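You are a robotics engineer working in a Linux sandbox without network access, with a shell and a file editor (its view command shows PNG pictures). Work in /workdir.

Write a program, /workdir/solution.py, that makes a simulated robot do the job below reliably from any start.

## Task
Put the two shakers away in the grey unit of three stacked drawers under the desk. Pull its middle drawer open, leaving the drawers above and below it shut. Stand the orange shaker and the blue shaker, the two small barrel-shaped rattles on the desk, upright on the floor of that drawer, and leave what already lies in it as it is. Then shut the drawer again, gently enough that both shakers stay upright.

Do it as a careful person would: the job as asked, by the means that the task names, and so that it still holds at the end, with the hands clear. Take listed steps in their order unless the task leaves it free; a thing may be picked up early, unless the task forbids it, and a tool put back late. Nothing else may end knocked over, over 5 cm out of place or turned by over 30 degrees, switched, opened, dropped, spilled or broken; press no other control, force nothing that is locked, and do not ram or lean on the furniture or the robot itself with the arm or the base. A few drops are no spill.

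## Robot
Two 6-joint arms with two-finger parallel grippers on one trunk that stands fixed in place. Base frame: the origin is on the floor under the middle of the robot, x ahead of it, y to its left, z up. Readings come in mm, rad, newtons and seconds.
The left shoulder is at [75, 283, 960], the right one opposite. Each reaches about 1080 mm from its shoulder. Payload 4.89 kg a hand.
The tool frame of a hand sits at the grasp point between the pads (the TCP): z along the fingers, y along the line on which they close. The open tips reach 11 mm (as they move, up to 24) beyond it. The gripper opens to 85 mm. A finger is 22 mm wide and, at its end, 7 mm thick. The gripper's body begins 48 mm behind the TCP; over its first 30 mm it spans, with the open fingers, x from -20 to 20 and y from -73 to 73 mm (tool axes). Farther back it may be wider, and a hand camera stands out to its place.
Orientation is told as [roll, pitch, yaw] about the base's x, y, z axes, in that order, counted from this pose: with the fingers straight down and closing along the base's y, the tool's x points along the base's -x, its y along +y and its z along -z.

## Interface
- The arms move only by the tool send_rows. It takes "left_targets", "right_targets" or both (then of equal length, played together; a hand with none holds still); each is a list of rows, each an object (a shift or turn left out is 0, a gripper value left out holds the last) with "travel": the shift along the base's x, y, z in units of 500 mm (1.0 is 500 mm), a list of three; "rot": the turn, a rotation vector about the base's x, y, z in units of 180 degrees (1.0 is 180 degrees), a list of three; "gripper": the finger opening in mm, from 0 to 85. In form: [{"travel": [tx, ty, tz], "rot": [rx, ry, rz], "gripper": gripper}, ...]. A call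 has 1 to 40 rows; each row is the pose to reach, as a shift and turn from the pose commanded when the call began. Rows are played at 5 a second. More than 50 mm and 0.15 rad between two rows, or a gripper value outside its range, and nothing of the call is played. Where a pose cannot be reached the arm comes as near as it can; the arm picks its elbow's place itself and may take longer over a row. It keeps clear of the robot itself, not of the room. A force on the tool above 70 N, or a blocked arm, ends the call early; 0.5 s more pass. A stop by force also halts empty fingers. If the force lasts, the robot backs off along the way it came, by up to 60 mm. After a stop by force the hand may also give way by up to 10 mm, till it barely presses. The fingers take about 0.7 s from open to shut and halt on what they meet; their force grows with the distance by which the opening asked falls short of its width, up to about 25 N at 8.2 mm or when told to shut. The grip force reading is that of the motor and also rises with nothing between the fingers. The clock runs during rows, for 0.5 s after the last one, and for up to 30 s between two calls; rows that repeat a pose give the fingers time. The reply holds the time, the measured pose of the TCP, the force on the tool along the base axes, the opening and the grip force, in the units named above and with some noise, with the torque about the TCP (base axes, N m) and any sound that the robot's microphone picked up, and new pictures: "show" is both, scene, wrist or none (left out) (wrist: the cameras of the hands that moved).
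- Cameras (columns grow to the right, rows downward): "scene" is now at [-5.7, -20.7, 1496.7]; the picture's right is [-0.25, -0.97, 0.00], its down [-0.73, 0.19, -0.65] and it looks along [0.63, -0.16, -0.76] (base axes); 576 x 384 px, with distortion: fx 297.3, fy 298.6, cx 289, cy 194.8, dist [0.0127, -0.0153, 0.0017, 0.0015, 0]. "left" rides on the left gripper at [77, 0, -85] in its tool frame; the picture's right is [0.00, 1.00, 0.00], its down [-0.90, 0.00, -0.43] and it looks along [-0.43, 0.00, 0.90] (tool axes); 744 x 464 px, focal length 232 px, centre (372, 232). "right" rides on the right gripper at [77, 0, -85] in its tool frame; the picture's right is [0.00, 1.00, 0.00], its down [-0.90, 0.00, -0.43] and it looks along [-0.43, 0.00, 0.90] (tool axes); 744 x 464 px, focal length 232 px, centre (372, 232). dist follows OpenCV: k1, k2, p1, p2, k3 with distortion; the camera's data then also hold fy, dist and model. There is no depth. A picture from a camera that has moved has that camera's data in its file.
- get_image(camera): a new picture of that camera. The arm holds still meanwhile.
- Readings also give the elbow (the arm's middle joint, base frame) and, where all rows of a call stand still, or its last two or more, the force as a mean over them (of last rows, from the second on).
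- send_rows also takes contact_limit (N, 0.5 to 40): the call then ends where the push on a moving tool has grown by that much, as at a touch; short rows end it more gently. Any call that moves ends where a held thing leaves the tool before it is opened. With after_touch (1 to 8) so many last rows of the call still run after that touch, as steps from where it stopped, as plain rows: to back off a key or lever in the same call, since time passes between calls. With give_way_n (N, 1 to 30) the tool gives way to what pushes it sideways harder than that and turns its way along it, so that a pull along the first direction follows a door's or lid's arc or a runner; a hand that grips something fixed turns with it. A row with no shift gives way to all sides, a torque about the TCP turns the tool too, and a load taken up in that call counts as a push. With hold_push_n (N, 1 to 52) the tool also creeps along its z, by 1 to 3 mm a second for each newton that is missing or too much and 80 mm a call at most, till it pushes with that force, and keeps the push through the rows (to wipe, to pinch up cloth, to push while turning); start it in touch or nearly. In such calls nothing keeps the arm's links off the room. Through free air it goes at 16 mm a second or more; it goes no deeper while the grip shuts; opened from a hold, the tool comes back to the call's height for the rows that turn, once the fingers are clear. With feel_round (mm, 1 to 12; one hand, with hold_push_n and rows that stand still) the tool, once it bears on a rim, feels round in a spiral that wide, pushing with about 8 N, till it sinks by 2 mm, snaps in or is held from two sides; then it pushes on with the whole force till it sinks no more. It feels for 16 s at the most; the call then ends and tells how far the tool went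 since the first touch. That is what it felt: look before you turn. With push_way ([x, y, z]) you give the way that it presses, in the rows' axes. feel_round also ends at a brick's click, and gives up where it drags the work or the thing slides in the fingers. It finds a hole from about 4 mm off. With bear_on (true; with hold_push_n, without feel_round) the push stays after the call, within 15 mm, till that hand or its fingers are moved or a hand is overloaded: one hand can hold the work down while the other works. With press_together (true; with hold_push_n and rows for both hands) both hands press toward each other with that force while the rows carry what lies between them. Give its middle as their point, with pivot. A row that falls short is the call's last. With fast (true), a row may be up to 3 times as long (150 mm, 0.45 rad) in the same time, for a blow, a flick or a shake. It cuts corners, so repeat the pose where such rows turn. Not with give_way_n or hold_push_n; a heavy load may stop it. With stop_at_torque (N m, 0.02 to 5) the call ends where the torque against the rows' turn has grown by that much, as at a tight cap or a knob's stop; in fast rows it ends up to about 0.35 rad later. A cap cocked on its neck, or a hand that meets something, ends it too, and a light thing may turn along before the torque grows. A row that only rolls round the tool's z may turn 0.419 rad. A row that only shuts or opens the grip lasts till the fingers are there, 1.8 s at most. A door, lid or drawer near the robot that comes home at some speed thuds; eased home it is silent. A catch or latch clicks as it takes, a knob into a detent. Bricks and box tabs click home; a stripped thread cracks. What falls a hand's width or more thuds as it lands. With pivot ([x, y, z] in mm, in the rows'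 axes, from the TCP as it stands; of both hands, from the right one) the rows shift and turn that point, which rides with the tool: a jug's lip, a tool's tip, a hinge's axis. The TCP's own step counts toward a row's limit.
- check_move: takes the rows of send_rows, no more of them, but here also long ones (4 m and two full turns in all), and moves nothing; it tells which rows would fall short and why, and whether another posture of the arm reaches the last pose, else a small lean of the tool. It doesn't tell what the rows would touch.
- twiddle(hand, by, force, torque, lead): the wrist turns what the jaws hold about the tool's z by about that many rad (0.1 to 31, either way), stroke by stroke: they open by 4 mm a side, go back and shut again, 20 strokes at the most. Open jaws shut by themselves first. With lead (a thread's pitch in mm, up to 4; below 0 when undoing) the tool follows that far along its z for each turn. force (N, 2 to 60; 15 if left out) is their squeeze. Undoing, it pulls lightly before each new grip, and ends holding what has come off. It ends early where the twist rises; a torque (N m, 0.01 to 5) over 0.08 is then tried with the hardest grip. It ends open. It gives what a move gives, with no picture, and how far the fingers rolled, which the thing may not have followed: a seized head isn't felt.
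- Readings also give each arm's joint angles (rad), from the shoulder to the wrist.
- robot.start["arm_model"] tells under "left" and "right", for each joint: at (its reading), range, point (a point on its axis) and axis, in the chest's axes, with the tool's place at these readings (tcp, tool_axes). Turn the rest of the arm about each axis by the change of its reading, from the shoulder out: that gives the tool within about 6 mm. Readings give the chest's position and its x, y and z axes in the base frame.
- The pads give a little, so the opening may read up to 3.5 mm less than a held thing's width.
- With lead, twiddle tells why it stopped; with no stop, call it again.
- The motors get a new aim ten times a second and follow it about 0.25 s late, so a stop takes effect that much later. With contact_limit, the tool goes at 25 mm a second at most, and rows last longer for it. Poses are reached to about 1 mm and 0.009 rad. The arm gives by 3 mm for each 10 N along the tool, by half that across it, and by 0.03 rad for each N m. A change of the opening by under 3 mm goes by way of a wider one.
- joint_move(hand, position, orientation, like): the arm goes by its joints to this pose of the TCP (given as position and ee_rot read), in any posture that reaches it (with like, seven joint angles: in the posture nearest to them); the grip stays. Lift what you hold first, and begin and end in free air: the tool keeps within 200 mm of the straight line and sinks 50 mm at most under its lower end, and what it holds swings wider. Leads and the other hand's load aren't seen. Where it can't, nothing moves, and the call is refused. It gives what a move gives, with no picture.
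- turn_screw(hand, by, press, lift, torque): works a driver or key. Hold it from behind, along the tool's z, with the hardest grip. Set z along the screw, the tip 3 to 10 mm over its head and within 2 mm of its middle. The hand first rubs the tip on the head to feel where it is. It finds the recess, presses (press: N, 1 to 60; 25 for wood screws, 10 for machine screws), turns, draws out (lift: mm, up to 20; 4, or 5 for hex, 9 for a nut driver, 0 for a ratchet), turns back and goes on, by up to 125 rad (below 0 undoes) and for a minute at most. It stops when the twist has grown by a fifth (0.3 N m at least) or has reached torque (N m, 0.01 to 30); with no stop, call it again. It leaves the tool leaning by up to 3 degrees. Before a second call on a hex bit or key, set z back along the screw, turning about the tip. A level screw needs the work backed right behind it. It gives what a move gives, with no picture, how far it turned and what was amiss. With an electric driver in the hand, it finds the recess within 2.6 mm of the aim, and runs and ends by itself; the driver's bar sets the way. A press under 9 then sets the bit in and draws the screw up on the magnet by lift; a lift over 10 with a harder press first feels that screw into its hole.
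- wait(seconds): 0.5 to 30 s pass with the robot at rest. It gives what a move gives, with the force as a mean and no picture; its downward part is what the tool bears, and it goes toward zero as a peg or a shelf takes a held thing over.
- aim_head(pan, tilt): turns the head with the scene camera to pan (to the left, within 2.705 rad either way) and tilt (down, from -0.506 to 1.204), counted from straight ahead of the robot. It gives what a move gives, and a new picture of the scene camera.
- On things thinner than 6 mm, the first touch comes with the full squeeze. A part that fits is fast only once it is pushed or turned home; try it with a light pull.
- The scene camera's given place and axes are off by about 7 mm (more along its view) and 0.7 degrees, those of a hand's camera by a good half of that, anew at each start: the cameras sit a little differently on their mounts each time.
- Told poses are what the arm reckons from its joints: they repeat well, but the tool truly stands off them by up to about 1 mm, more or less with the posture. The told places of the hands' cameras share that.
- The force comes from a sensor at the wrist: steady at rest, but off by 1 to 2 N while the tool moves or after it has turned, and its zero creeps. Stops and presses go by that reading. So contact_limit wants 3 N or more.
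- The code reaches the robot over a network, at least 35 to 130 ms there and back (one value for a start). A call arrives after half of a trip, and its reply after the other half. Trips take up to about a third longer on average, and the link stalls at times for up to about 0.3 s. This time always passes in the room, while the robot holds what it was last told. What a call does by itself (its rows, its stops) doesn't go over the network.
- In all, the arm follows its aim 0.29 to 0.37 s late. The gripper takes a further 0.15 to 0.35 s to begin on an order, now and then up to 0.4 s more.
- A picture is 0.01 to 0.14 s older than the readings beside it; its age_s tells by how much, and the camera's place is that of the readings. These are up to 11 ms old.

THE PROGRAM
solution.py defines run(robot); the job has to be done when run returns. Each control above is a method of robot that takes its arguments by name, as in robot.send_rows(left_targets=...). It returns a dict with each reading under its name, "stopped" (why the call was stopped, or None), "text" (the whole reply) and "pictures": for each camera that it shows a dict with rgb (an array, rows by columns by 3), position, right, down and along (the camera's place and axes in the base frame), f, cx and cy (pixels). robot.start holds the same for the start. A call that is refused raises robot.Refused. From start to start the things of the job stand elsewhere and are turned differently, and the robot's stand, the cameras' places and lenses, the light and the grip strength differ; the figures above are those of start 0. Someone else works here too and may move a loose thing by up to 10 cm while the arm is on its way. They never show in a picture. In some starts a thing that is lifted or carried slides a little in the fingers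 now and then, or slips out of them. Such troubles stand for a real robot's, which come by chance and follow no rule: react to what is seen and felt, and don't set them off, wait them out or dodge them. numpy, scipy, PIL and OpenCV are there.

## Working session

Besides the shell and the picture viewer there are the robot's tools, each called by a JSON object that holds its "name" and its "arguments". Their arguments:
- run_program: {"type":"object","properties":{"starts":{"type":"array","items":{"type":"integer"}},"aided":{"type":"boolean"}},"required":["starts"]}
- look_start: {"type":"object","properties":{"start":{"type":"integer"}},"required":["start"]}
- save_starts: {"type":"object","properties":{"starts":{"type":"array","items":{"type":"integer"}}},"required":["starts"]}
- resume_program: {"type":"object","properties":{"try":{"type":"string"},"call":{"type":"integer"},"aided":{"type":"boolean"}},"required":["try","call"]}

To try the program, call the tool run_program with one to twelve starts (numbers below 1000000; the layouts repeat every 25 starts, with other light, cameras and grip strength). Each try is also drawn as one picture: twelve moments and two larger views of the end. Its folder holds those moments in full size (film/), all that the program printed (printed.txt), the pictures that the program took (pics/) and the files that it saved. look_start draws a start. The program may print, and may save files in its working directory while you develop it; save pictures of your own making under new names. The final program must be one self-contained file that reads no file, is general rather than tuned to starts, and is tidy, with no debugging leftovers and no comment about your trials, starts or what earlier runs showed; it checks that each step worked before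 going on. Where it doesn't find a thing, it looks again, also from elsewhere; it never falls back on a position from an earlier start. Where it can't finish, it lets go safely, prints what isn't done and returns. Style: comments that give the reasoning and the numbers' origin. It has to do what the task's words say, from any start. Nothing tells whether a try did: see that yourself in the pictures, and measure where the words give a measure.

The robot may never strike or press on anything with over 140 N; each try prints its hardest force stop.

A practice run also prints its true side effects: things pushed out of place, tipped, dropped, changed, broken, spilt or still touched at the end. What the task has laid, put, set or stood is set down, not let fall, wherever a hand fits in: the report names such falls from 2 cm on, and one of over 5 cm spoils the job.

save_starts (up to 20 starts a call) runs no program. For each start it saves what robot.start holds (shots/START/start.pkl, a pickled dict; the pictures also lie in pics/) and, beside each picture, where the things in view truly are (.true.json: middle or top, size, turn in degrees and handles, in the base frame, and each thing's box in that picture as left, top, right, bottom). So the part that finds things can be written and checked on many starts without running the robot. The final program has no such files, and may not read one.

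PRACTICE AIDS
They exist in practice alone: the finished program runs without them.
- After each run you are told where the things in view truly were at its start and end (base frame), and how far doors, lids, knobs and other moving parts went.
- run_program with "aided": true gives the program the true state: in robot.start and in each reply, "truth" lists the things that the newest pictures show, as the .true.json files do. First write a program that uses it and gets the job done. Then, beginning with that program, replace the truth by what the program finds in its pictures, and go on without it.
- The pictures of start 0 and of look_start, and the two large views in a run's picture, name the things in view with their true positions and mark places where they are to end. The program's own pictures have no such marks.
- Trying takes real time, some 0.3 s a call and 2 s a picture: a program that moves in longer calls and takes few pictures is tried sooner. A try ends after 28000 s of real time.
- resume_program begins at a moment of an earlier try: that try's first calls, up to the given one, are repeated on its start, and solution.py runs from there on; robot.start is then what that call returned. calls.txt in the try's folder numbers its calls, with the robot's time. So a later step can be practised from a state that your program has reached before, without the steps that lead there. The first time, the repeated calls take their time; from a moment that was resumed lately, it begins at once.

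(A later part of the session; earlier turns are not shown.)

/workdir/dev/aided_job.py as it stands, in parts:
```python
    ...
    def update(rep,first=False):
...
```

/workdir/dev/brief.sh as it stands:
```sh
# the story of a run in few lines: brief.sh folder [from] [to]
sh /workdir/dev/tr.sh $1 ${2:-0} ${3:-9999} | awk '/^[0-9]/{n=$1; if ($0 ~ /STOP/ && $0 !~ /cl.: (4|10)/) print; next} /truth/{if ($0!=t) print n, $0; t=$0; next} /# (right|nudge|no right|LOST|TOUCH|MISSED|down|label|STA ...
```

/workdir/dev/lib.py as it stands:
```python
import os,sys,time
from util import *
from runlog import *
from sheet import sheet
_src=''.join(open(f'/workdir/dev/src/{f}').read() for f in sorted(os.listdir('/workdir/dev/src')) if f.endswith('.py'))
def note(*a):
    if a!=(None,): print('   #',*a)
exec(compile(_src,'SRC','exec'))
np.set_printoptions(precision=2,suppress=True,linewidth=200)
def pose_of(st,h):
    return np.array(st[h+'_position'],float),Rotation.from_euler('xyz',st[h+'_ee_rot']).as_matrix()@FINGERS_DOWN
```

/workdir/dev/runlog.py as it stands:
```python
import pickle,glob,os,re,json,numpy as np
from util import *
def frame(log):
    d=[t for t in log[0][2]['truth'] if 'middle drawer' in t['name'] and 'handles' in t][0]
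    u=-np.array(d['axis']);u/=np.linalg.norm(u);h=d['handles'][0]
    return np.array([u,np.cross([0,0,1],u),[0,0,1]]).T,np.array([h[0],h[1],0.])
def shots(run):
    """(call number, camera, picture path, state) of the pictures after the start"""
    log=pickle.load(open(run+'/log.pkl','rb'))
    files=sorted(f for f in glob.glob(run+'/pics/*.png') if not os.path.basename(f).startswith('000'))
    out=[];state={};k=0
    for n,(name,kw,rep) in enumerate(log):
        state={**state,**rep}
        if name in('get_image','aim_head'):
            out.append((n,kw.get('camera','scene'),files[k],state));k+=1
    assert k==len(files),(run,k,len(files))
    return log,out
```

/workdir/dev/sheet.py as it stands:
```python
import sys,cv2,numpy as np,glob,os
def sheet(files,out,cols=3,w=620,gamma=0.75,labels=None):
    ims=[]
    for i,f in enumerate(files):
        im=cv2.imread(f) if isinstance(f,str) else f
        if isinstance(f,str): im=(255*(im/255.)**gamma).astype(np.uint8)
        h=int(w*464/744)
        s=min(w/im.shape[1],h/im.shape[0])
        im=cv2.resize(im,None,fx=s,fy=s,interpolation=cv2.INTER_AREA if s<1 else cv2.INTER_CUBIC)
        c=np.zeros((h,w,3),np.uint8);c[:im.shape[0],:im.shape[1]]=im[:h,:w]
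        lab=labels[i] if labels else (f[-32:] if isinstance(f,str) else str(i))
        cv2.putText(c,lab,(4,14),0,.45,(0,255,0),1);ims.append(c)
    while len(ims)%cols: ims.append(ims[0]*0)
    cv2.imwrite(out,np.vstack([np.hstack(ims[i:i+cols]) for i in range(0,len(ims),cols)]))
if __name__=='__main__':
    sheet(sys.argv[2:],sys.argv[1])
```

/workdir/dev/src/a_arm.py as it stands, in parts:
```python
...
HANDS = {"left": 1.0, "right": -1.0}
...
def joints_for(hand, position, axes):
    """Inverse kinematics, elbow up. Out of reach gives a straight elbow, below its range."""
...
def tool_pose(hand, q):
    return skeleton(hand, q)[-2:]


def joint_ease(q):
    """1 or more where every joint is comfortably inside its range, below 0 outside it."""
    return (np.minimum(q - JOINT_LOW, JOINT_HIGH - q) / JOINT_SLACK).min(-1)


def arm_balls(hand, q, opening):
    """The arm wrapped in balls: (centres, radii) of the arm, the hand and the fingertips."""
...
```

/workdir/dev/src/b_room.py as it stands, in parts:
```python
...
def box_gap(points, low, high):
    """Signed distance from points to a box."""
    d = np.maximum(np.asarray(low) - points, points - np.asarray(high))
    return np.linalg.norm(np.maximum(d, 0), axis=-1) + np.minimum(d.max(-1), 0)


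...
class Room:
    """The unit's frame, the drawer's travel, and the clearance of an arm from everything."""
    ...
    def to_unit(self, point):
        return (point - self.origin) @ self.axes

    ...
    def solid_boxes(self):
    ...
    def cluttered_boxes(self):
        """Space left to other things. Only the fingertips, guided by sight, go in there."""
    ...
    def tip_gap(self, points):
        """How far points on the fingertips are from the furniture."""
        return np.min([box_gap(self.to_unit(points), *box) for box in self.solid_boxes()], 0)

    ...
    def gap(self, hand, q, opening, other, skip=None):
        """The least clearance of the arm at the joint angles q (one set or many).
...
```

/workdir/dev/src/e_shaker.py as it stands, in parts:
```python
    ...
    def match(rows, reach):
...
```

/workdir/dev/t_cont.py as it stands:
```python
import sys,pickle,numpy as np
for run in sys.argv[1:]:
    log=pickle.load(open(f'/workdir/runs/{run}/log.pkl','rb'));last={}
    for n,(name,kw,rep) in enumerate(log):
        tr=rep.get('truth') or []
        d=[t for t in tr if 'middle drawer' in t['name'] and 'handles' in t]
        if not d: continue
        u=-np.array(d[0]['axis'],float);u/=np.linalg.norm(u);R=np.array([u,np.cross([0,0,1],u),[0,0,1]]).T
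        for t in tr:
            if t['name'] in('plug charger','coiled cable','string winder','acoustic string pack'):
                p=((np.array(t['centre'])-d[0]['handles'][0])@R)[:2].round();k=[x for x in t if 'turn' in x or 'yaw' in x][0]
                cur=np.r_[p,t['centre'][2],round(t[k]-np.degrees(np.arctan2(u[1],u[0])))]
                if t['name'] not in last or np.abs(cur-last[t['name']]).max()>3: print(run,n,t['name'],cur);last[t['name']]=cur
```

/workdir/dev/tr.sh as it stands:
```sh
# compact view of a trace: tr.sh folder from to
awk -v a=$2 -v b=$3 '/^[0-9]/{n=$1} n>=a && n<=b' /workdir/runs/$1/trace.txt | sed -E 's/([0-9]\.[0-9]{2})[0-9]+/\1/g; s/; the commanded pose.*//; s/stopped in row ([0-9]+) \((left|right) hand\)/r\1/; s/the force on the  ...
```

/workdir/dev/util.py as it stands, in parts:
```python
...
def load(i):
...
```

{"name": "resume_program", "arguments": {"try": "011_start48", "call": 69, "aided": true}}

```text
start 48: the program ran to its end; ended at 344 s after 57 calls; force stops 1, the hardest at 70 N; side effects: none; picture: runs/024_start48/film.png
truly, at the start (base frame, mm): middle drawer unit drawer middle [847.0, 268.0, 349.0], slid to 0.0 (shut 0.0, open 405.0); shaker middle [745.0, 338.0, 795.0], turned -55.0 degrees; shaker middle [1006.0, -23.0, 795.0], turned 83.0 degrees; marker middle [784.0, 429.0, 757.0], turned -41.0 degrees; drive middle [762.0, 536.0, 808.0], turned -45.0 degrees; pen middle [640.0, 575.0, 754.0], turned -48.0 degrees; charger switch middle [864.0, 420.0, 780.0], turned to -12.0 degrees (shut -12.0, open 12.0); drive middle [792.0, 566.0, 808.0], turned -45.0 degrees; copy button middle [681.0, 627.0, 805.0], slid to -0.0 (shut 0.0, open 2.0); battery charger middle [907.0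, 426.0, 765.0], turned -45.0 degrees; drive rack middle [792.0, 566.0, 765.0], turned -45.0 degrees; battery middle [938.0, 348.0, 757.0], turned -37.0 degrees; battery middle [955.0, 318.0, 757.0], turned -59.0 degrees
truly, at the end (base frame, mm): middle drawer unit drawer middle [561.0, -19.0, 349.0], slid to 405.0 (shut 0.0, open 405.0); shaker middle [563.0, 141.0, 357.0], turned -15.0 degrees; middle drawer unit drawer inside top [605.0, 25.0, 312.0], turned -45.0 degrees; shaker middle [623.0, -11.0, 357.0], turned 45.0 degrees; dock switch middle [625.0, 682.0, 806.0], turned to -12.0 degrees (shut -12.0, open 12.0); pen middle [640.0, 575.0, 754.0], turned -48.0 degrees; copy button middle [681.0, 627.0, 805.0], slid to -0.0 (shut 0.0, open 2.0); microphone switch middle [443.0, 846.0, 866.0], turned to -12.0 degrees (shut -12.0, open 12.0); drive middle [762.0, 536.0, 808.0], turned -45.0 degrees; drive dock middle [674.0, 674.0, 777.0], turned -45.0 degrees
truly, parts that move: middle drawer unit drawer slides from 0 (shut) to 405 (open) mm: 0 at the start, 0 to 405 on the way, 405 at the end; charger switch turns from -12 (shut) to 12 (open) degrees: -12 at the start, -12 to -12 on the way, -12 at the end; copy button slides from 0 (shut) to 2 (open) mm: -0 at the start, -0 to -0 on the way, -0 at the end; top drawer unit drawer slides from 0 (shut) to 405 (open) mm: 0 at the start, 0 to 0 on the way, 0 at the end; dock switch turns from -12 (shut) to 12 (open) degrees: -12 at the start, -12 to -12 on the way, -12 at the end; bottom drawer unit drawer slides from 0 (shut) to 405 (open) mm: 0 at the start, 0 to 0 on the way, 0 at the end; microphone switch turns from -12 (shut) to 12 (open) degrees: -12 at the start, -12 to -12 on the way, -12 at the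 end; second spring contact slides from 0 (shut) to 4 (open) mm: -0 at the start, -0 to -0 on the way, -0 at the end
Not done: the right arm did not arrive (stopped in row 16 (right hand): the force on the tool passed its limit at 70 N (the readings are from after the stop); the commanded pose is now the measured one); the middle drawer is still open
```

{"name": "resume_program", "arguments": {"try": "008_start38", "call": 70, "aided": true}}

```text
start 38: the program ran to its end; ended at 405 s after 81 calls; force stops 0; side effects: none; picture: runs/025_start38/film.png
truly, at the start (base frame, mm): middle drawer unit drawer middle [883.0, 232.0, 349.0], slid to 0.0 (shut 0.0, open 405.0); shaker middle [699.0, 330.0, 795.0], turned -26.0 degrees; shaker middle [946.0, -124.0, 795.0], turned 127.0 degrees; pen middle [675.0, 539.0, 754.0], turned -48.0 degrees; drive middle [798.0, 501.0, 808.0], turned -45.0 degrees; marker middle [820.0, 393.0, 757.0], turned -41.0 degrees; copy button middle [716.0, 592.0, 805.0], slid to -0.0 (shut 0.0, open 2.0); drive middle [827.0, 530.0, 808.0], turned -45.0 degrees; dock switch middle [661.0, 647.0, 806.0], turned to -12.0 degrees (shut -12.0, open 12.0); charger switch middle [899.0, 384.0, 780.0], turned to -12.0 degrees (shut -12.0, open 12.0); drive rack middle [827.0, 530.0, 765.0], turned -45.0 degrees
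truly, at the end (base frame, mm): middle drawer unit drawer middle [883.0, 232.0, 349.0], slid to 0.0 (shut 0.0, open 405.0); shaker middle [859.0, 140.0, 357.0], turned 159.0 degrees; dock switch middle [661.0, 647.0, 806.0], turned to -12.0 degrees (shut -12.0, open 12.0); copy button middle [716.0, 592.0, 805.0], slid to -0.0 (shut 0.0, open 2.0); pen middle [675.0, 539.0, 754.0], turned -48.0 degrees; microphone middle [484.0, 838.0, 862.0], turned -45.0 degrees; drive dock middle [709.0, 638.0, 777.0], turned -45.0 degrees
truly, parts that move: middle drawer unit drawer slides from 0 (shut) to 405 (open) mm: 0 at the start, 0 to 381.5 on the way, 0 at the end; copy button slides from 0 (shut) to 2 (open) mm: -0 at the start, -0 to -0 on the way, -0 at the end; dock switch turns from -12 (shut) to 12 (open) degrees: -12 at the start, -12 to -12 on the way, -12 at the end; charger switch turns from -12 (shut) to 12 (open) degrees: -12 at the start, -12 to -12 on the way, -12 at the end; top drawer unit drawer slides from 0 (shut) to 405 (open) mm: 0 at the start, 0 to 0 on the way, 0 at the end; bottom drawer unit drawer slides from 0 (shut) to 405 (open) mm: 0 at the start, 0 to 0 on the way, 0 at the end
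Both shakers stand in the middle drawer, and it is shut.
```

```bash
cd /workdir/dev; sh tr.sh 024_start48 0 60 | grep -v truth | tail -52; sh brief.sh 025_start38; python3 t_cont.py 023_start32 024_start48 025_start38
```

```text
   # eye [ -40.    0. 1130.] right
36 right 16 t 291.8 [661.7, 81.9, 1015.3] F [-0.9, 0.5, 2.4] w 85.1 g 0.0 
37 pic 'right'}
   # fit blue (0.57, [36, -50, 795]) (0.17, [230, 97, 771])
   # transfer blue right 0.0 -1.27 -2.81 [-118.67  -38.    367.  ]
38 right 29 t 300.5 [757.3, 106, 904.6] F [-0.9, 2.5, -2.1] w 85.1 g 0.1 
39 pic 'right'}
   # again 0.77
   # near 50.0 [-1.7 -1.   0. ] 1.0
40 right 6 {'cl': 6} t 303.5 [755.3, 105.8, 855.7] F [-0.4, 0.2, -0.2] w 85.1 g 0.1 
41 pic 'right'}
   # again 0.81
   # near 0 [-1.2 -0.9  0. ] 1.0
42 right 6 {'cl': 6} t 306.5 [755.4, 105.2, 804.8] F [-0.4, 0, 0.1] w 85.1 g 0.1 
43 right 1 t 309.0 [755.4, 105.2, 804.9] F [-0.4, 0.1, 0.2] w 42.2 g 30.4 
44 pic 'right'}
45 right 3 t 310.5 [755.2, 104.5, 824.5] F [-0.1, 0.2, -1.1] w 42.2 g 30.9 
46 pic 'right'}
   # slide ((0.63), (0.29)) 0.71 0.79
47 right 15 t 314.4 [638.3, 5.1, 426.7] F [-0.1, -0.1, -0.8] w 42.2 g 30.7 
48 right 17 {'cl': 4} t 318.1 [639.2, 5.5, 366.9] F [0.4, 0.4, 1.3] w 42.2 g 30.4 STOP r16: touch
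   # down -0.10 True
49 right 1 t 319.4 [639.1, 5.4, 366.9] F [0.2, 0.2, 0.2] w 66.9 g 0.0 
50 right 9 t 322.0 [638.8, 5.3, 517.2] F [0, 0.3, -0.3] w 66.9 g 0.0 
   # eye [-224.67    0.    660.  ] right
51 right 4 t 323.7 [592.5, 12, 575.9] F [-0.2, 0.6, -0.1] w 85.1 g 0.0 
52 pic 'right'}
   # fit blue (0.51, [-120, -37, 357]) (0.2, [-65, -47, 333])
   # fit orange (0.44, [-54, 112, 357]) (0.15, [-12, -89, 333])
   # spots 71 set()
53 right 20 t 333.0 [559.2, -263.5, 466.9] F [2.2, 1.9, 3.5] w 38.0 g 0.0 STOP r16: the force on the tool passed its limit at 70 N (the readings are from after the stop)
   # Traceback (most recent call last):
  File "solution.py", line 1595, in attempt
    step()
    ~~~~^^
  File "solution.py", line 1417, in shut_drawer
    hand = self.take_bar()
  File "solution.py", line 1366, in take_bar
    self.face_bar()
    ~~~~~~~~~~~~~^^
  File "solution.py", line 1349, in face_bar
    self.driver.travel(hand, joints_for(hand, position - self.standoff() * axes[:, 2], axes), BAR_OPENING)
    ~~~~~~~~~~~~~~~~~~^^^^^^^^^^^^^^^^^^^^^^^^^^^^^^^^^^^^^^^^^^^^^^^^^^^^^^^^^^^^^^^^^^^^^^^^^^^^^^^^^^^^
  File "solution.py", line 459, in travel
    raise Failed(f"the {hand} arm did not arrive ({stopped or 'fell short'})")
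<run_path>.Failed: the right arm did not arrive (r16: the force on the tool passed its limit at 70 N (the readings are from after the stop)

54 right 28 {'cl': 4} t 334.8 [560.2, -263.5, 452.2] F [2.5, 1.9, -1.4] w 40.3 g 0.9 STOP r6: touch
55 right 1 t 337.0 [560.1, -263.5, 452.6] F [0.3, 0.2, -0.4] w 55.9 g 0.0 
56 right 7 t 339.2 [558.9, -263.7, 522.9] F [-0.1, -0.3, -0.2] w 55.9 g 0.0 
57 right 20 t 344.1 [430, -470.1, 1080] F [-0.2, 0.9, -0.8] w 85.1 g 0.0 
   # cpu 26.29
1 truth [([133, -48, 357], 0), ([379, -14, 333], 90)]
3 truth [([-249, -48, 357], 0), ([-3, -14, 333], 90)]
5 # label 0.0
7 # label 0.0
7 # right blue right cost 6.28 side 2 grip [-15. 1. -22. 15.] to [-101.84 -24. 333. ] [ 0.26 -0.97 0. ] top 392.0
15 # down 0.0 True
19 truth [([-249, -48, 357], 0), ([-98, -27, 333], 90)]
21 # label 0.0
23 # label 0.0
25 # label 0.0
25 # right blue right cost 2.75 side 1 grip [15. 1. 11. 15.] to [-87.84 74. 333. ] [-0.5 -0.87 0. ] top 392.0
33 # down 0.10 True
37 truth [([-249, -48, 357], 0), ([-86, 71, 333], 90)]
39 # label 0.0
41 # label 0.0
43 # label 0.0
43 # right blue right cost 0.49 side 0 grip [30. -1. 22. 7.] to [-101.84 116. 357. ] [0. 0. 1.] top 422.0
47 truth [([-249, -48, 357], 0), ([-44, 25, 333], 90)]
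48 # right blue right cost 0.84 side 0 grip [30. -1. 11. 7.] to [-101.84 116. 357. ] [0. 0. 1.] top 422.0
56 # down 9.30 True
57 # down 9.30 True
61 truth [([-249, -48, 357], 0), ([-102, 113, 357], 0)]
63 # label 0.0
65 # label 0.0
67 # label 0.0
69 # label 2.0
77 # shut 0.52 True
80 truth [([132, -49, 357], 0), ([280, 113, 357], 0)]
023_start32 0 plug charger [227. -89. 324. -92.]
023_start32 0 coiled cable [187.  64. 319. -79.]
023_start32 0 string winder [ 403.   60.  319. -115.]
023_start32 0 acoustic string pack [414. -96. 316. -89.]
023_start32 47 plug charger [232. -90. 324. -92.]
024_start48 1 coiled cable [187.  64. 319. -79.]
024_start48 1 acoustic string pack [415. -95. 316. -89.]
024_start48 1 string winder [ 404.   60.  319. -115.]
024_start48 3 plug charger [ 201. -115.  324.  -91.]
024_start48 13 plug charger [ 200. -111.  324.  -91.]
024_start48 53 plug charger [ 196. -112.  324.  -91.]
025_start38 1 coiled cable [187.  63. 319. -79.]
025_start38 1 string winder [ 406.   64.  319. -111.]
025_start38 3 plug charger [ 211. -111.  324.  -95.]
025_start38 3 acoustic string pack [414. -96. 316. -89.]
```

View /workdir/runs/024_start48/film.png

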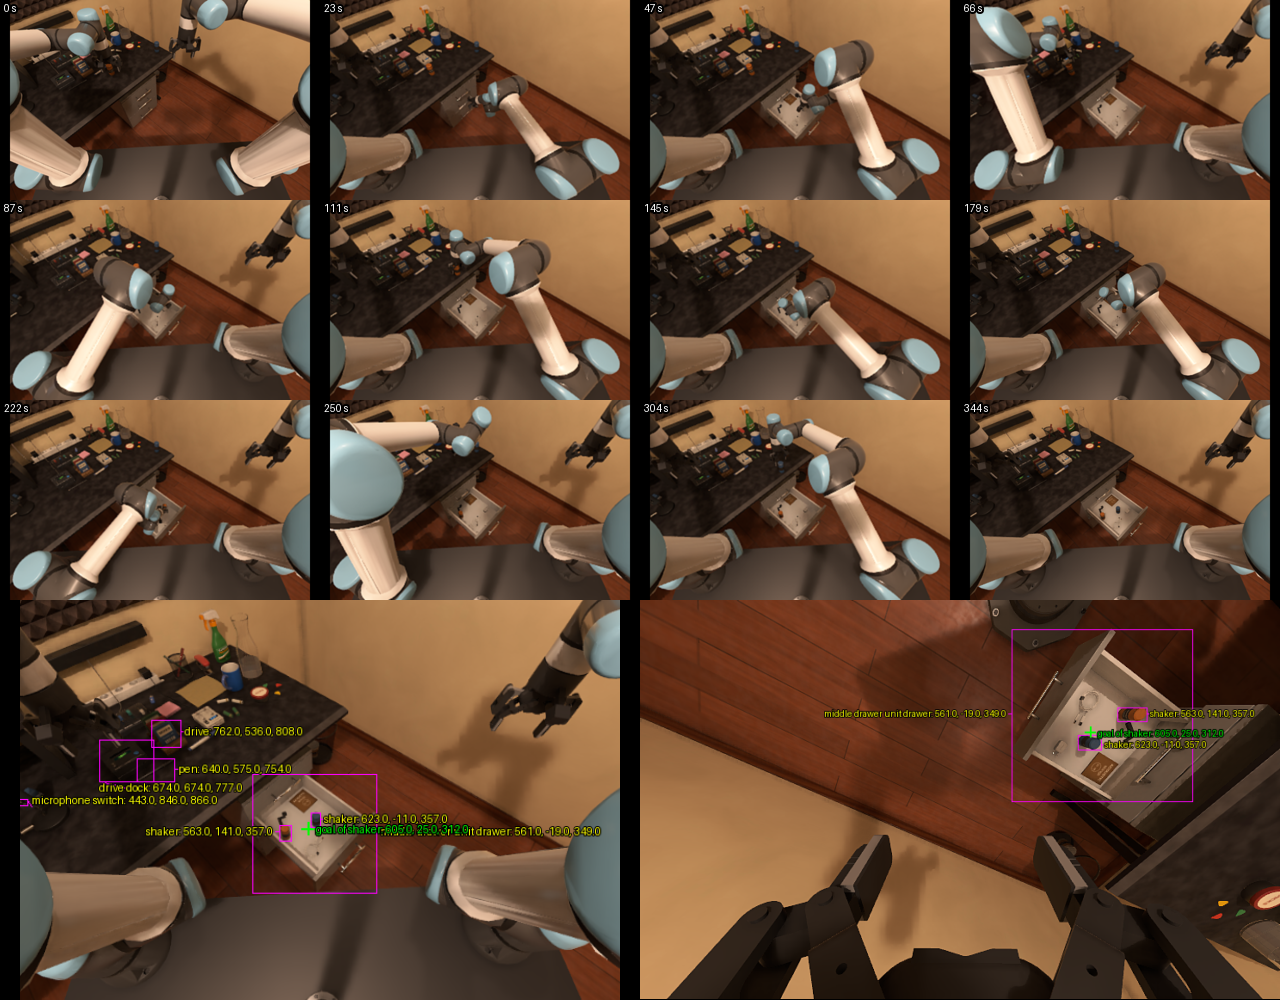

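```bash
cd /workdir/dev; cat > t_hit.py <<'E'
from lib import *
log=pickle.load(open('../runs/024_start48/log.pkl','rb'))
st={}
for n in range(53): st.update(log[n][2])
room=Room(696,116,np.pi/4);room.pulled=384.7
p,f=pose_of(st,'right')
rows=log[53][1]['right_targets']
other=[np.concatenate(c) for c in zip(*arm_balls('left',np.delete(st['left_joint angles'],2),85))]
for i,r in enumerate(rows):
    P=p+500*np.array(r['travel']);F=Rotation.from_rotvec(np.pi*np.array(r['rot'])).as_matrix()@f
    q=joints_for('right',P,F)
    arm,body,tips=arm_balls('right',q,34)
    g=[(room.tip_gap(b[0])-b[1]).min() for b in (arm,body,tips)]
    print(i+1,room.to_unit(P).round(),(F[:,2]@room.axes),q,round(joint_ease(q),2),round(room.gap('right',q,85,other),1),np.round(g,1))
print(log[53][2]['right_joint angles'],log[53][2]['right_ee_rot'],room.to_unit(np.array(log[53][2]['right_position'])))
print(log[53][2]['text'])
E
python3 t_hit.py
```

```text
1 [-148.   -9.  573.] [ 0.02  0.   -1.  ] [ 0.47  1.09  1.55  2.66  1.56 -0.28] 3.75 61.8 [ 77.4  61.8 135.2]
2 [-151.  -28.  569.] [ 0.05 -0.   -1.  ] [ 0.44  1.1   1.56  2.71  1.56 -0.23] 3.71 68.1 [ 84.1  68.1 135.1]
3 [-156.  -56.  564.] [ 0.08 -0.01 -1.  ] [ 0.39  1.11  1.58  2.77  1.54 -0.17] 3.65 78.7 [ 94.7  78.7 136.5]
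4 [-163.  -84.  559.] [ 0.12 -0.01 -0.99] [ 0.35  1.12  1.6   2.83  1.53 -0.1 ] 3.59 91.0 [106.8  91.  122.6]
5 [-171. -111.  555.] [ 0.15 -0.02 -0.99] [ 0.3   1.13  1.62  2.89  1.52 -0.03] 3.54 104.9 [120.2 104.9 108.5]
6 [-181. -138.  552.] [ 0.18 -0.04 -0.98] [0.25 1.14 1.64 2.96 1.51 0.04] 3.48 112.9 [135.  120.4  99.9]
7 [-192. -165.  549.] [ 0.21 -0.05 -0.98] [0.21 1.15 1.67 3.02 1.5  0.11] 3.42 111.6 [150.9 135.2  96.2]
8 [-204. -190.  546.] [ 0.24 -0.07 -0.97] [0.16 1.16 1.69 3.08 1.49 0.18] 3.36 115.4 [168.1 132.9  97.1]
9 [-218. -214.  544.] [ 0.27 -0.09 -0.96] [0.11 1.17 1.71 3.15 1.48 0.25] 3.3 113.3 [186.8 121.8  99.4]
10 [-248. -211.  518.] [ 0.29 -0.09 -0.95] [0.08 1.22 1.77 3.27 1.45 0.28] 3.13 72.9 [175.   82.8  71.8]
11 [-279. -204.  496.] [ 0.31 -0.1  -0.94] [0.04 1.27 1.83 3.4  1.43 0.31] 2.95 34.0 [149.2  50.   31.8]
12 [-313. -194.  478.] [ 0.34 -0.1  -0.94] [0.01 1.32 1.89 3.54 1.4  0.35] 2.77 8.9 [131.   30.3  -4.3]
13 [-347. -180.  465.] [ 0.37 -0.11 -0.92] [-0.03  1.38  1.96  3.68  1.38  0.39] 2.57 29.8 [125.8  36.3  -6.2]
14 [-381. -162.  458.] [ 0.39 -0.11 -0.91] [-0.08  1.44  2.04  3.84  1.35  0.43] 2.36 11.1 [135.4  33.1   1.6]
15 [-413. -141.  456.] [ 0.42 -0.12 -0.9 ] [-0.12  1.51  2.11  3.99  1.31  0.47] 2.16 26.5 [154.7  50.6  32.4]
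16 [-411. -109.  439.] [ 0.48 -0.04 -0.88] [-0.12  1.59  2.09  4.04  1.21  0.53] 2.21 23.9 [145.4  42.1  30.8]
17 [-411.  -77.  424.] [ 0.54  0.03 -0.84] [-0.13  1.66  2.07  4.08  1.11  0.58] 2.26 24.9 [140.6  39.6  31.1]
18 [-413.  -43.  414.] [ 0.59  0.1  -0.8 ] [-0.14  1.74  2.05  4.12  1.01  0.63] 2.14 27.8 [140.4  42.2  33.3]
19 [-416.  -19.  408.] [ 0.62  0.15 -0.77] [-0.14  1.79  2.04  4.15  0.94  0.67] 1.61 30.4 [142.6  46.2  35.9]
20 [-417.   -9.  406.] [ 0.63  0.17 -0.75] [-0.14  1.82  2.03  4.16  0.91  0.69] 1.38 32.0 [144.1  48.3  37.2]
[-0.054, 1.403, 0.0, 2.012, 3.777, 1.365, 0.422] [0.335, -0.246, -0.482] [-365.08 -171.61  466.9 ]
t: 333.0
left_position: [430.7, 470.0, 1080.0]
left_ee_rot: [-0.002, -0.002, 0.302]
left_contact_force: [-3.6, -1.8, 5.5]
left_torque: [0.2, -0.5, -0.03]
left_width: 85.1
left_grasp_force: 0.0
left_joint angles: [-0.501, -0.339, 0.0, 2.009, 1.67, 1.569, -0.199]
left_elbow: [-61.1, 346.1, 1361.0]
right_position: [559.2, -263.5, 466.9]
right_ee_rot: [0.335, -0.246, -0.482]
right_contact_force: [2.2, 1.9, 3.5]
right_torque: [0.26, 0.13, 0.03]
right_width: 38.0
right_grasp_force: 0.0
right_joint angles: [-0.054, 1.403, 0.0, 2.012, 3.777, 1.365, 0.422]
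right_elbow: [479.1, -435.9, 1031.2]
right joints allow a turn about the tool's z of: [2.618, -3.316]
chest position: [0.1, 0.1, 960.1]
chest axes: [[1.0, -0.0001, 0.0001], [0.0001, 1.0, -0.0001], [-0.0001, 0.0001, 1.0]]
head pan, tilt: [-0.065, 0.99]
hardest press of base, trunk or arm so far: 56 N
stops so far: 1, the hardest at 70 N
stopped in row 16 (right hand): the force on the tool passed its limit at 70 N (the readings are from after the stop); the commanded pose is now the measured one
```

```bash
cd /workdir/dev; cat > t_press.py <<'E'
import pickle,glob,re,sys
for f in sorted(sum([glob.glob('../runs/'+p+'/log.pkl') for p in sys.argv[1:]],[])):
    log=pickle.load(open(f,'rb'));last=None;out=[]
    for n,(name,kw,rep) in enumerate(log):
        m=re.search(r'hardest press of base, trunk or arm so far: (\d+)',rep.get('text','') or '')
        v=m and m.group(1)
        if v and v!=last: out.append((n,v));last=v
    if out: print(f,out)
E
python3 t_press.py '0*'
```

```text
../runs/020_start49/log.pkl [(32, '49')]
../runs/024_start48/log.pkl [(11, '39'), (12, '56')]
```

```bash
cd /workdir/dev; sh tr.sh 024_start48 0 16; echo; sh tr.sh 020_start49 24 34
```

```text
1 pic 'scene'}
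      truth [([208, -93, 356], 90), ([506, -317, 795], 0)]
   # bar grip 0.76 right [ -3.8   -1.04 372.53] [ 0.63  0.17 -0.75] 385.0
   # eye [-174.67   -0.    660.  ] right
2 right 23 t 186.1 [529, -50.4, 563.4] F [0, -0.4, 3.5] w 85.1 g 0.0 
3 pic 'right'}
      truth [([-177, -93, 356], 90), ([121, -317, 795], 0)]
   # fit orange (0.2, [-192, -56, 357]) (0.69, [-177, -101, 333])
   # spots 97 set()
   # eye [-177.47 -101.4   528.  ] right
4 right 38 t 194.7 [625.6, -19.5, 432.2] F [-1.9, 3.1, -4.1] w 85.1 g 0.0 
5 pic 'right'}
      truth [([-177, -93, 356], 90), ([121, -317, 795], 0)]
   # resting [-4.23  5.49 23.7 ] 0.99 -0.11
   # label 12.0
   # right orange left cost 0.46 side 1 grip [30. -1. 11.  7.] to [-62.67 102.   357.  ] [0. 0. 1.] top 422.0
6 right 26 t 210.6 [429.9, -470.1, 1080.2] F [-0.2, 1, 0.5] w 85.1 g 0.1 
7 left 38 t 221.7 [569.1, -48.1, 440.6] F [-4.5, -2.9, 3.5] w 56.2 g 0.1 
8 pic 'left'}
      truth [([-177, -93, 356], 90), ([121, -317, 795], 0)]
   # again 0.4
   # near 50.0 [ 1.7 -3.5  0. ] 0.98
9 left 6 {'cl': 6} t 224.7 [599, -64.7, 401.3] F [0, 0.4, 0.5] w 56.2 g 0.1 
10 pic 'left'}
      truth [([-177, -93, 356], 90), ([121, -317, 795], 0)]
   # again 0.36
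   # near 0 [ 1.8 -2.7  0. ] 0.98
11 left 6 {'cl': 6} t 227.8 [630.3, -76.9, 365.1] F [0.2, 0.6, -0.5] w 56.2 g 0.1 
12 left 1 t 229.8 [630.4, -77, 366.9] F [0.3, -0.7, 7] w 41.4 g 30.6 
13 left 24 t 235.4 [576.6, 137.5, 417.4] F [3.2, 0, -7.7] w 41.4 g 30.9 
14 left 15 {'cl': 4} t 238.8 [576.9, 138.3, 363.9] F [-0.4, 0.1, 1.7] w 41.4 g 30.8 STOP r14: touch
   # down -4.10 True
15 left 1 t 240.1 [576.9, 138.3, 363.9] F [-0.8, 0.2, 0.5] w 56.2 g 0.0 
16 left 9 t 242.7 [576.4, 138.5, 514.2] F [-0.6, 0.3, 0.2] w 56.2 g 0.1 
   # eye [-174.67   -0.    660.  ] left

24 pic 'left'}
      truth [([-221, -54, 357], 0), ([21, 4, 333], 90)]
   # resting [-0.91 -0.36  3.  ] 0.98 0.10
   # label 0.0
   # eye [-128.73    5.4   483.  ] left
25 left 27 t 164.4 [764.9, 31.6, 415.2] F [-1.3, 0.2, 1.2] w 85.1 g 0.1 
26 pic 'left'}
      truth [([-221, -54, 357], 0), ([21, 4, 333], 90)]
   # resting [ 3.61  1.86 -3.  ] 0.99 -0.03
   # label 0.0
   # nudge left [40.  0.  1. 15. -8.] 0.31
27 left 21 t 170.7 [733.1, 85, 455.7] F [-5.1, 4.1, 1] w 0.0 g 21.5 
28 pic 'left'}
      truth [([-221, -54, 357], 0), ([21, 4, 333], 90)]
   # again 0.91
   # near 50.0 [ 1.7 -0.9  0. ] 0.99
29 left 6 {'cl': 6} t 173.4 [747.1, 113.9, 422.4] F [-0.2, -0.9, 0.2] w 0.0 g 21.5 
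30 pic 'left'}
      truth [([-221, -54, 357], 0), ([21, 4, 333], 90)]
   # again 0.76
   # near 0 [-0.1 -2.   0. ] 0.99
31 left 6 {'cl': 6} t 176.3 [758.4, 142.7, 383.9] F [-0.3, 0.4, 0] w 0.0 g 21.3 
32 left 8 {'cl': 3} t 178.5 [758.9, 140.7, 377.4] F [-0.1, 0.4, 2.1] w 0.0 g 19.8 STOP r7: touch
33 left 20 {'hold_push_n': 4, 'push_way': [0, 0, -1]} t 183.2 [744.7, 110.7, 377] F [0.3, 0.8, 4.2] w 0.0 g 19.0 
34 left 8 t 185.4 [717.9, 51.8, 451.1] F [0, 0.1, -0.9] w 0.0 g 21.0 
   # eye [-151.33    0.    660.  ] left
```

```bash
cd /workdir/dev; cat > t_hit2.py <<'E'
from lib import *
def show(run,n,hand,room,opening):
    log=pickle.load(open(f'../runs/{run}/log.pkl','rb'))
    st=log[n][2];q=np.delete(st[hand+'_joint angles'],2)
    print(run,n,q,st[hand+'_elbow'],tool_pose(hand,q)[0]-st[hand+'_position'])
    parts=arm_balls(hand,q,opening)
    C=np.concatenate([p[0] for p in parts]);Rr=np.concatenate([p[1] for p in parts])
    L=room.to_unit(C);res=[]
    for k,b in enumerate(room.solid_boxes()+room.cluttered_boxes()):
        g=box_gap(L,*b)-Rr
        for i in np.flatnonzero(g<22): res.append((round(g[i],1),'box',k,'ball',int(i),L[i].round().tolist()))
    tr=np.minimum(box_gap(C,(-120,-555,750),(175,555,800)),np.hypot(C[:,0],C[:,1])-np.where(C[:,2]<800,90,70))-Rr
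    for i in np.flatnonzero(tr<30):
        if i>=2: res.append((round(tr[i],1),'trunk','ball',int(i),C[i].round().tolist()))
    for r in sorted(res,key=lambda r:r[0])[:10]: print('  ',r)
r=Room(696,116,np.pi/4);r.pulled=384.7
for n in (9,11,12): show('024_start48',n,'left',r,56)
r=Room(767,116,np.pi/4);r.pulled=361.3
for n in (31,32,33): show('020_start49',n,'left',r,0)
E
python3 t_hit2.py
```

```text
024_start48 9 [0.59 1.68 1.29 3.63 1.69 0.48] [407.9, 181.1, 915.1] [ 0.11 -0.02  0.31]
   (np.float64(12.1), 'box', 9, 'ball', 32, [-271.0, 46.0, 428.0])
024_start48 11 [0.57 1.78 1.08 3.54 1.68 0.48] [404.9, 188.9, 869.0] [ 1.13 -1.06  1.21]
   (np.float64(6.8), 'box', 16, 'ball', 46, [-157.0, -78.0, 353.0])
   (np.float64(19.8), 'box', 16, 'ball', 44, [-205.0, -115.0, 366.0])
   (np.float64(20.0), 'box', 11, 'ball', 20, [-112.0, 157.0, 493.0])
   (np.float64(22.0), 'box', 11, 'ball', 21, [-160.0, 146.0, 493.0])
024_start48 12 [0.58 1.78 1.08 3.54 1.68 0.48] [405.1, 188.0, 870.1] [-0.33 -0.43 -0.23]
   (np.float64(7.3), 'box', 16, 'ball', 46, [-157.0, -77.0, 353.0])
   (np.float64(19.4), 'box', 11, 'ball', 20, [-114.0, 158.0, 492.0])
   (np.float64(20.1), 'box', 16, 'ball', 44, [-205.0, -114.0, 366.0])
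   (np.float64(21.2), 'box', 11, 'ball', 21, [-162.0, 148.0, 492.0])
   (np.float64(22.0), 'box', 11, 'ball', 19, [-133.0, 154.0, 492.0])
020_start49 31 [0.41 1.75 0.75 2.5  2.27 1.58] [440.9, 248.1, 882.9] [ 0.25 -0.19  0.14]
   (np.float64(4.9), 'box', 6, 'ball', 35, [-28.0, 8.0, 492.0])
   (np.float64(9.1), 'box', 6, 'ball', 34, [-19.0, 12.0, 481.0])
   (np.float64(16.5), 'box', 0, 'ball', 15, [-89.0, 203.0, 709.0])
   (np.float64(16.5), 'box', 6, 'ball', 20, [-32.0, 113.0, 569.0])
   (np.float64(19.0), 'box', 0, 'ball', 16, [-80.0, 178.0, 674.0])
020_start49 32 [0.41 1.77 0.72 2.48 2.28 1.58] [438.9, 248.0, 873.9] [0.94 0.05 0.79]
   (np.float64(9.6), 'box', 6, 'ball', 35, [-29.0, 6.0, 486.0])
   (np.float64(11.2), 'box', 6, 'ball', 20, [-33.0, 111.0, 563.0])
   (np.float64(14.9), 'box', 6, 'ball', 34, [-20.0, 10.0, 475.0])
   (np.float64(18.0), 'box', 0, 'ball', 15, [-90.0, 202.0, 701.0])
   (np.float64(21.9), 'box', 6, 'ball', 19, [-52.0, 104.0, 563.0])
020_start49 33 [0.45 1.78 0.69 2.43 2.28 1.64] [430.9, 231.0, 872.8] [0.51 0.36 0.22]
```

```bash
cd /workdir/runs; ls 024_start48/film 020_start49/film; cat 024_start48/calls.txt | sed -n 78,84p | cut -c1-200; python3 - <<'E'
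import pickle
log=pickle.load(open('024_start48/log.pkl','rb'))
for n in (10,11,12,13): print(n,[l for l in log[n][2]['text'].split('\n') if not l.startswith(('right','chest','head'))])
E
```

```text
020_start49/film:
00_0s.png
01_20s.png
02_54s.png
03_75s.png
04_104s.png
05_118s.png
06_152s.png
07_183s.png
08_240s.png
09_287s.png
10_362s.png
11_412s.png

024_start48/film:
00_0s.png
01_23s.png
02_47s.png
03_66s.png
04_87s.png
05_111s.png
06_145s.png
07_179s.png
08_222s.png
09_250s.png
10_304s.png
11_344s.png
78 224.7 s send_rows
79 224.8 s get_image
80 227.8 s send_rows
81 229.8 s send_rows
82 235.4 s send_rows
83 238.8 s send_rows
84 240.1 s send_rows
10 ['taken']
11 ['t: 227.8', 'left_position: [630.3, -76.9, 365.1]', 'left_ee_rot: [-0.26, -0.632, 0.024]', 'left_contact_force: [0.2, 0.6, -0.5]', 'left_torque: [-0.08, -0.03, -0.06]', 'left_width: 56.2', 'left_grasp_force: 0.1', 'left_joint angles: [0.574, 1.785, 0.0, 1.08, 3.536, 1.679, 0.476]', 'left_elbow: [404.9, 188.9, 869.0]', "left joints allow a turn about the tool's z of: [3.491, -2.443]", 'the left forearm leant on something, up to 41 N', 'hardest press of base, trunk or arm so far: 39 N']
12 ['t: 229.8', 'left_position: [630.4, -77.0, 366.9]', 'left_ee_rot: [-0.26, -0.637, 0.026]', 'left_contact_force: [0.3, -0.7, 7.0]', 'left_mean force: [0.22, -0.3, 4.0]', 'left_torque: [-0.03, -0.12, 0.01]', 'left_width: 41.4', 'left_grasp_force: 30.6', 'left_joint angles: [0.576, 1.785, 0.0, 1.084, 3.543, 1.684, 0.476]', 'left_elbow: [405.1, 188.0, 870.1]', "left joints allow a turn about the tool's z of: [3.491, -2.443]", 'the left forearm leant on something, up to 57 N', 'hardest press of base, trunk or arm so far: 56 N']
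13 ['t: 235.4', 'left_position: [576.6, 137.5, 417.4]', 'left_ee_rot: [-0.002, 1.054, -1.747]', 'left_contact_force: [3.2, 0.0, -7.7]', 'left_torque: [0.93, 0.07, 0.47]', 'left_width: 41.4', 'left_grasp_force: 30.9', 'left_joint angles: [0.599, 1.593, 0.0, 1.11, 2.075, 2.485, -0.831]', 'left_elbow: [407.0, 175.1, 949.9]', "left joints allow a turn about the tool's z of: [2.094, -3.84]", 'the left forearm leant on something, up to 9 N', 'hardest press of base, trunk or arm so far: 56 N']
```

```bash
cd /workdir/dev; cat > t_press.py <<'E'
import pickle,glob,re,sys
for f in sorted(sum([glob.glob('../runs/'+p+'/log.pkl') for p in sys.argv[1:]],[])):
    log=pickle.load(open(f,'rb'))
    for n,(name,kw,rep) in enumerate(log):
        for l in (rep.get('text','') or '').split('\n'):
            if 'leant' in l:
                h='left' if 'left' in l else 'right'
                print(f[8:-8],n,l,rep.get(h+'_joint angles'))
E
python3 t_press.py '0*'; python3 - <<'E'
import pickle,glob,re,collections
c=collections.Counter()
for f in glob.glob('/workdir/runs/*/log.pkl'):
    for name,kw,rep in pickle.load(open(f,'rb')):
        for l in (rep.get('text','') or '').split('\n'):
            if not re.match(r'(t|left_[a-z_ ]+|right_[a-z_ ]+|chest [a-z]+|head pan, tilt):',l): c[re.sub(r'-?\d+(\.\d+)?','#',l)[:170]]+=1
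for k,v in c.most_common(60): print(v,k)
E
```

```text
020_start49 32 the left forearm leant on something, up to 50 N [0.41, 1.773, 0.0, 0.717, 2.485, 2.276, 1.578]
020_start49 33 the left forearm leant on something, up to 7 N [0.454, 1.777, 0.0, 0.695, 2.429, 2.276, 1.639]
024_start48 11 the left forearm leant on something, up to 41 N [0.574, 1.785, 0.0, 1.08, 3.536, 1.679, 0.476]
024_start48 12 the left forearm leant on something, up to 57 N [0.576, 1.785, 0.0, 1.084, 3.543, 1.684, 0.476]
024_start48 13 the left forearm leant on something, up to 9 N [0.599, 1.593, 0.0, 1.11, 2.075, 2.485, -0.831]
1390 right joints allow a turn about the tool's z of: [#, #]
1206 left joints allow a turn about the tool's z of: [#, #]
1164 taken
141 stopped in row # (right hand): the force on the tool changed by as much as was asked; the commanded pose now lies on the row's line, as far along as the tool got
84 hardest press of base, trunk or arm so far: # N
79 stopped in row # (left hand): the force on the tool changed by as much as was asked; the commanded pose now lies on the row's line, as far along as the tool got
39 heard: click
7 heard: thud
5 stopped in row # (left hand): the held thing left the tool; the commanded pose is now the measured one
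5 the left forearm leant on something, up to # N
5 stops so far: #, the hardest at # N
4 stopped in row # (right hand): the held thing left the tool; the commanded pose is now the measured one
2 heard: thud, thud
1 heard: thud, thud, thud
1 stopped in row # (right hand): the force on the tool passed its limit at # N (the readings are from after the stop); the commanded pose is now the measured one
```

View /workdir/runs/024_start48/film/08_222s.png

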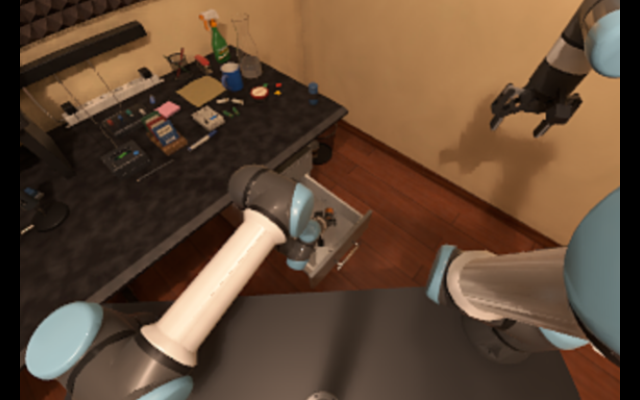

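```bash
cd /workdir/dev; cat > t_hit3.py <<'E'
from lib import *
import collections
best=collections.defaultdict(list)
for f in sorted(glob.glob('../runs/0*/log.pkl')):
    log=pickle.load(open(f,'rb'))
    try: R,o=frame(log)
    except Exception: continue
    if log[0][2]['t']>0: continue
    room=Room(*o[:2],np.arctan2(R[1,0],R[0,0]))
    pulls=[]
    for n,(name,kw,rep) in enumerate(log):
        d=[t for t in rep.get('truth') or [] if 'middle drawer' in t['name'] and 'handles' in t]
        if d and name!='send_rows' or n==0: room.pulled=-room.to_unit(np.array(d[0]['handles'][0]))[0]
        for h in HANDS:
            if h+'_targets' in kw and 'give_way_n' not in kw and not 5<rep[h+'_width']<36:
                q=np.delete(rep[h+'_joint angles'],2)
                parts=arm_balls(h,q,rep[h+'_width']);C=np.concatenate([p[0] for p in parts]);Rr=np.concatenate([p[1] for p in parts])
                G=np.array([box_gap(room.to_unit(C),*b)-Rr for b in room.solid_boxes()])
                for i in range(43): best[i].append((round(float(G[:,i].min()),1),int(G[:,i].argmin()),f[8:19],n))
for i in range(43): print(i,sorted(best[i])[:3])
E
python3 t_hit3.py; cat offline.py | head -70
```

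```text
0 [(265.5, 0, '008_start41', 4), (265.5, 0, '011_start48', 340), (265.7, 0, '006_start3/', 1)]
1 [(305.7, 0, '006_start0/', 40), (305.8, 0, '006_start0/', 42), (305.9, 0, '007_start0/', 45)]
2 [(286.8, 0, '006_start0/', 40), (287.0, 0, '006_start0/', 42), (287.0, 0, '007_start0/', 45)]
3 [(271.7, 0, '006_start0/', 40), (271.9, 0, '007_start0/', 45), (272.1, 0, '006_start0/', 42)]
4 [(253.5, 0, '010_start44', 41), (253.5, 0, '010_start44', 42), (261.1, 0, '006_start0/', 40)]
5 [(232.3, 0, '010_start44', 41), (232.3, 0, '010_start44', 42), (240.0, 0, '006_start19', 40)]
6 [(215.6, 0, '010_start44', 41), (215.6, 0, '010_start44', 42), (222.1, 0, '006_start19', 40)]
7 [(143.2, 0, '008_start35', 33), (143.7, 0, '008_start35', 32), (144.0, 0, '008_start35', 34)]
8 [(194.3, 0, '010_start44', 41), (194.3, 0, '010_start44', 42), (196.1, 0, '008_start35', 33)]
9 [(215.0, 0, '010_start44', 41), (215.0, 0, '010_start44', 42), (222.1, 0, '006_start19', 40)]
10 [(150.2, 0, '008_start35', 33), (150.7, 0, '008_start35', 32), (150.9, 0, '008_start35', 34)]
11 [(129.2, 0, '008_start35', 33), (129.6, 0, '008_start35', 32), (129.8, 0, '008_start35', 34)]
12 [(105.6, 0, '011_start48', 114), (106.5, 0, '010_start44', 47), (106.5, 0, '010_start44', 48)]
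13 [(83.7, 0, '011_start48', 114), (85.0, 0, '006_start0/', 48), (85.0, 0, '006_start0/', 49)]
14 [(70.4, 0, '010_start46', 46), (70.4, 0, '010_start46', 47), (70.5, 0, '006_start3/', 49)]
15 [(62.3, 0, '006_start3/', 48), (62.4, 0, '006_start3/', 49), (66.3, 0, '006_start0/', 46)]
16 [(60.2, 0, '006_start3/', 48), (60.4, 0, '006_start3/', 49), (60.5, 0, '006_start3/', 46)]
17 [(57.3, 0, '008_start40', 48), (57.6, 0, '006_start0/', 51), (57.8, 0, '006_start3/', 51)]
18 [(52.7, 0, '008_start40', 48), (54.2, 0, '008_start40', 51), (54.4, 0, '006_start0/', 52)]
19 [(31.2, 8, '011_start47', 61), (31.4, 8, '011_start47', 60), (33.8, 8, '011_start49', 293)]
20 [(27.4, 0, '006_start0/', 52), (27.7, 8, '011_start47', 61), (27.8, 0, '008_start40', 52)]
21 [(31.4, 8, '011_start49', 293), (32.0, 8, '011_start49', 198), (32.1, 8, '011_start49', 165)]
22 [(31.4, 8, '011_start49', 293), (32.0, 8, '011_start49', 198), (32.1, 8, '011_start49', 165)]
23 [(22.9, 8, '010_start44', 47), (22.9, 8, '010_start44', 48), (33.3, 8, '011_start49', 293)]
24 [(22.9, 8, '010_start44', 47), (22.9, 8, '010_start44', 48), (33.3, 8, '011_start49', 293)]
25 [(35.5, 0, '011_start47', 70), (49.2, 8, '010_start44', 47), (49.2, 8, '010_start44', 48)]
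26 [(30.0, 1, '011_start47', 70), (30.1, 10, '011_start50', 90), (30.3, 10, '011_start50', 91)]
27 [(28.7, 0, '011_start50', 82), (29.6, 0, '011_start50', 78), (30.9, 0, '011_start47', 70)]
28 [(32.4, 0, '011_start50', 45), (41.4, 10, '011_start50', 90), (41.4, 10, '011_start50', 91)]
29 [(25.6, 0, '011_start50', 45), (32.3, 0, '011_start48', 46), (32.3, 0, '011_start48', 48)]
30 [(23.4, 6, '011_start49', 348), (23.7, 6, '011_start49', 58), (23.7, 6, '011_start49', 216)]
31 [(9.9, 6, '011_start49', 348), (10.2, 6, '011_start49', 58), (10.3, 6, '011_start49', 216)]
32 [(1.6, 8, '011_start48', 266), (1.6, 8, '011_start48', 268), (2.3, 8, '011_start48', 127)]
33 [(33.1, 6, '011_start50', 54), (33.8, 6, '011_start50', 52), (34.1, 6, '011_start50', 55)]
34 [(-4.5, 6, '011_start49', 348), (-4.0, 6, '011_start49', 216), (-3.9, 6, '011_start49', 58)]
35 [(5.2, 6, '011_start49', 348), (5.5, 6, '011_start49', 98), (5.5, 6, '011_start49', 185)]
36 [(7.5, 6, '011_start49', 58), (7.7, 6, '011_start49', 194), (7.8, 6, '011_start49', 336)]
37 [(16.2, 6, '011_start49', 58), (16.7, 6, '011_start49', 194), (16.7, 6, '011_start49', 216)]
38 [(24.7, 6, '011_start49', 348), (24.9, 6, '011_start49', 58), (25.1, 6, '011_start49', 216)]
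39 [(26.9, 9, '006_start20', 48), (28.3, 9, '006_start20', 49), (31.0, 6, '011_start50', 50)]
40 [(9.0, 6, '011_start50', 50), (10.7, 10, '011_start50', 87), (10.7, 10, '011_start50', 88)]
41 [(16.7, 6, '011_start49', 361), (16.9, 6, '011_start49', 113), (17.0, 6, '011_start49', 130)]
42 [(11.3, 10, '011_start50', 87), (18.0, 6, '011_start50', 50), (18.6, 10, '011_start50', 88)]
import sys,time
from util import load
src=''.join(open(f'src/{f}.py').read() for f in ('0_head','a_arm','b_room','c_move','d_view','f_plan'))+open('aided_job.py').read()
exec(src)
np.set_printoptions(precision=2,suppress=True,linewidth=200)
def note(*a):
    if a!=(None,): print('   #',*a)
class Fake:
    """kinematic stand-in for the robot"""
    class Refused(Exception): pass
    def __init__(s,i):
        s.start=load(i);s.start['truth']=s.start['things'];s.now=dict(s.start);s.n=0;s.rows=0
    def send_rows(s,**kw):
        s.n+=1
        for h in HANDS:
            if h+'_targets' in kw:
                rows=kw[h+'_targets'];s.rows+=len(rows);assert len(rows)<=40
                p=np.array(s.now[h+'_position']);R=Rotation.from_euler('xyz',s.now[h+'_ee_rot'])
                lp,lr=np.zeros(3),Rotation.identity()
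                for r in rows:
                    t=np.array(r.get('travel',[0,0,0]))*500;w=Rotation.from_rotvec(np.array(r.get('rot',[0,0,0]))*np.pi)
                    assert np.linalg.norm(t-lp)<50 and (w*lr.inv()).magnitude()<0.15,(t,lp);lp,lr=t,w
                    if 'gripper' in r: s.now[h+'_width']=r['gripper']
                s.now[h+'_position']=(p+t).tolist();s.now[h+'_ee_rot']=(w*R).as_euler('xyz').tolist()
                s.now[h+'_joint angles']=np.insert(joints_for(h,p+t,(w*R).as_matrix()@FINGERS_DOWN),2,0).tolist()
                if h and s.now[h+'_width']==0 and p[2]>340:
                    for th in s.now['truth']:
                        if th['name']=='shaker' and np.linalg.norm(np.array(th['centre'])-p)<30: th['centre']=(np.array(th['centre'])+t).tolist()
        s.now['truth']=s.now['truth'];return dict(s.now)
    def get_image(s,camera): return dict(s.now)
    def aim_head(s,**k): return dict(s.now)
for i in map(int,sys.argv[1:]):
    t=time.time();f=Fake(i);print('start',i)
    try: run(f)
    except Exception as e:
        import traceback;print(traceback.format_exc()[-500:])
    print('   calls',f.n,'rows',f.rows,'cpu',round(time.time()-t,1))
```

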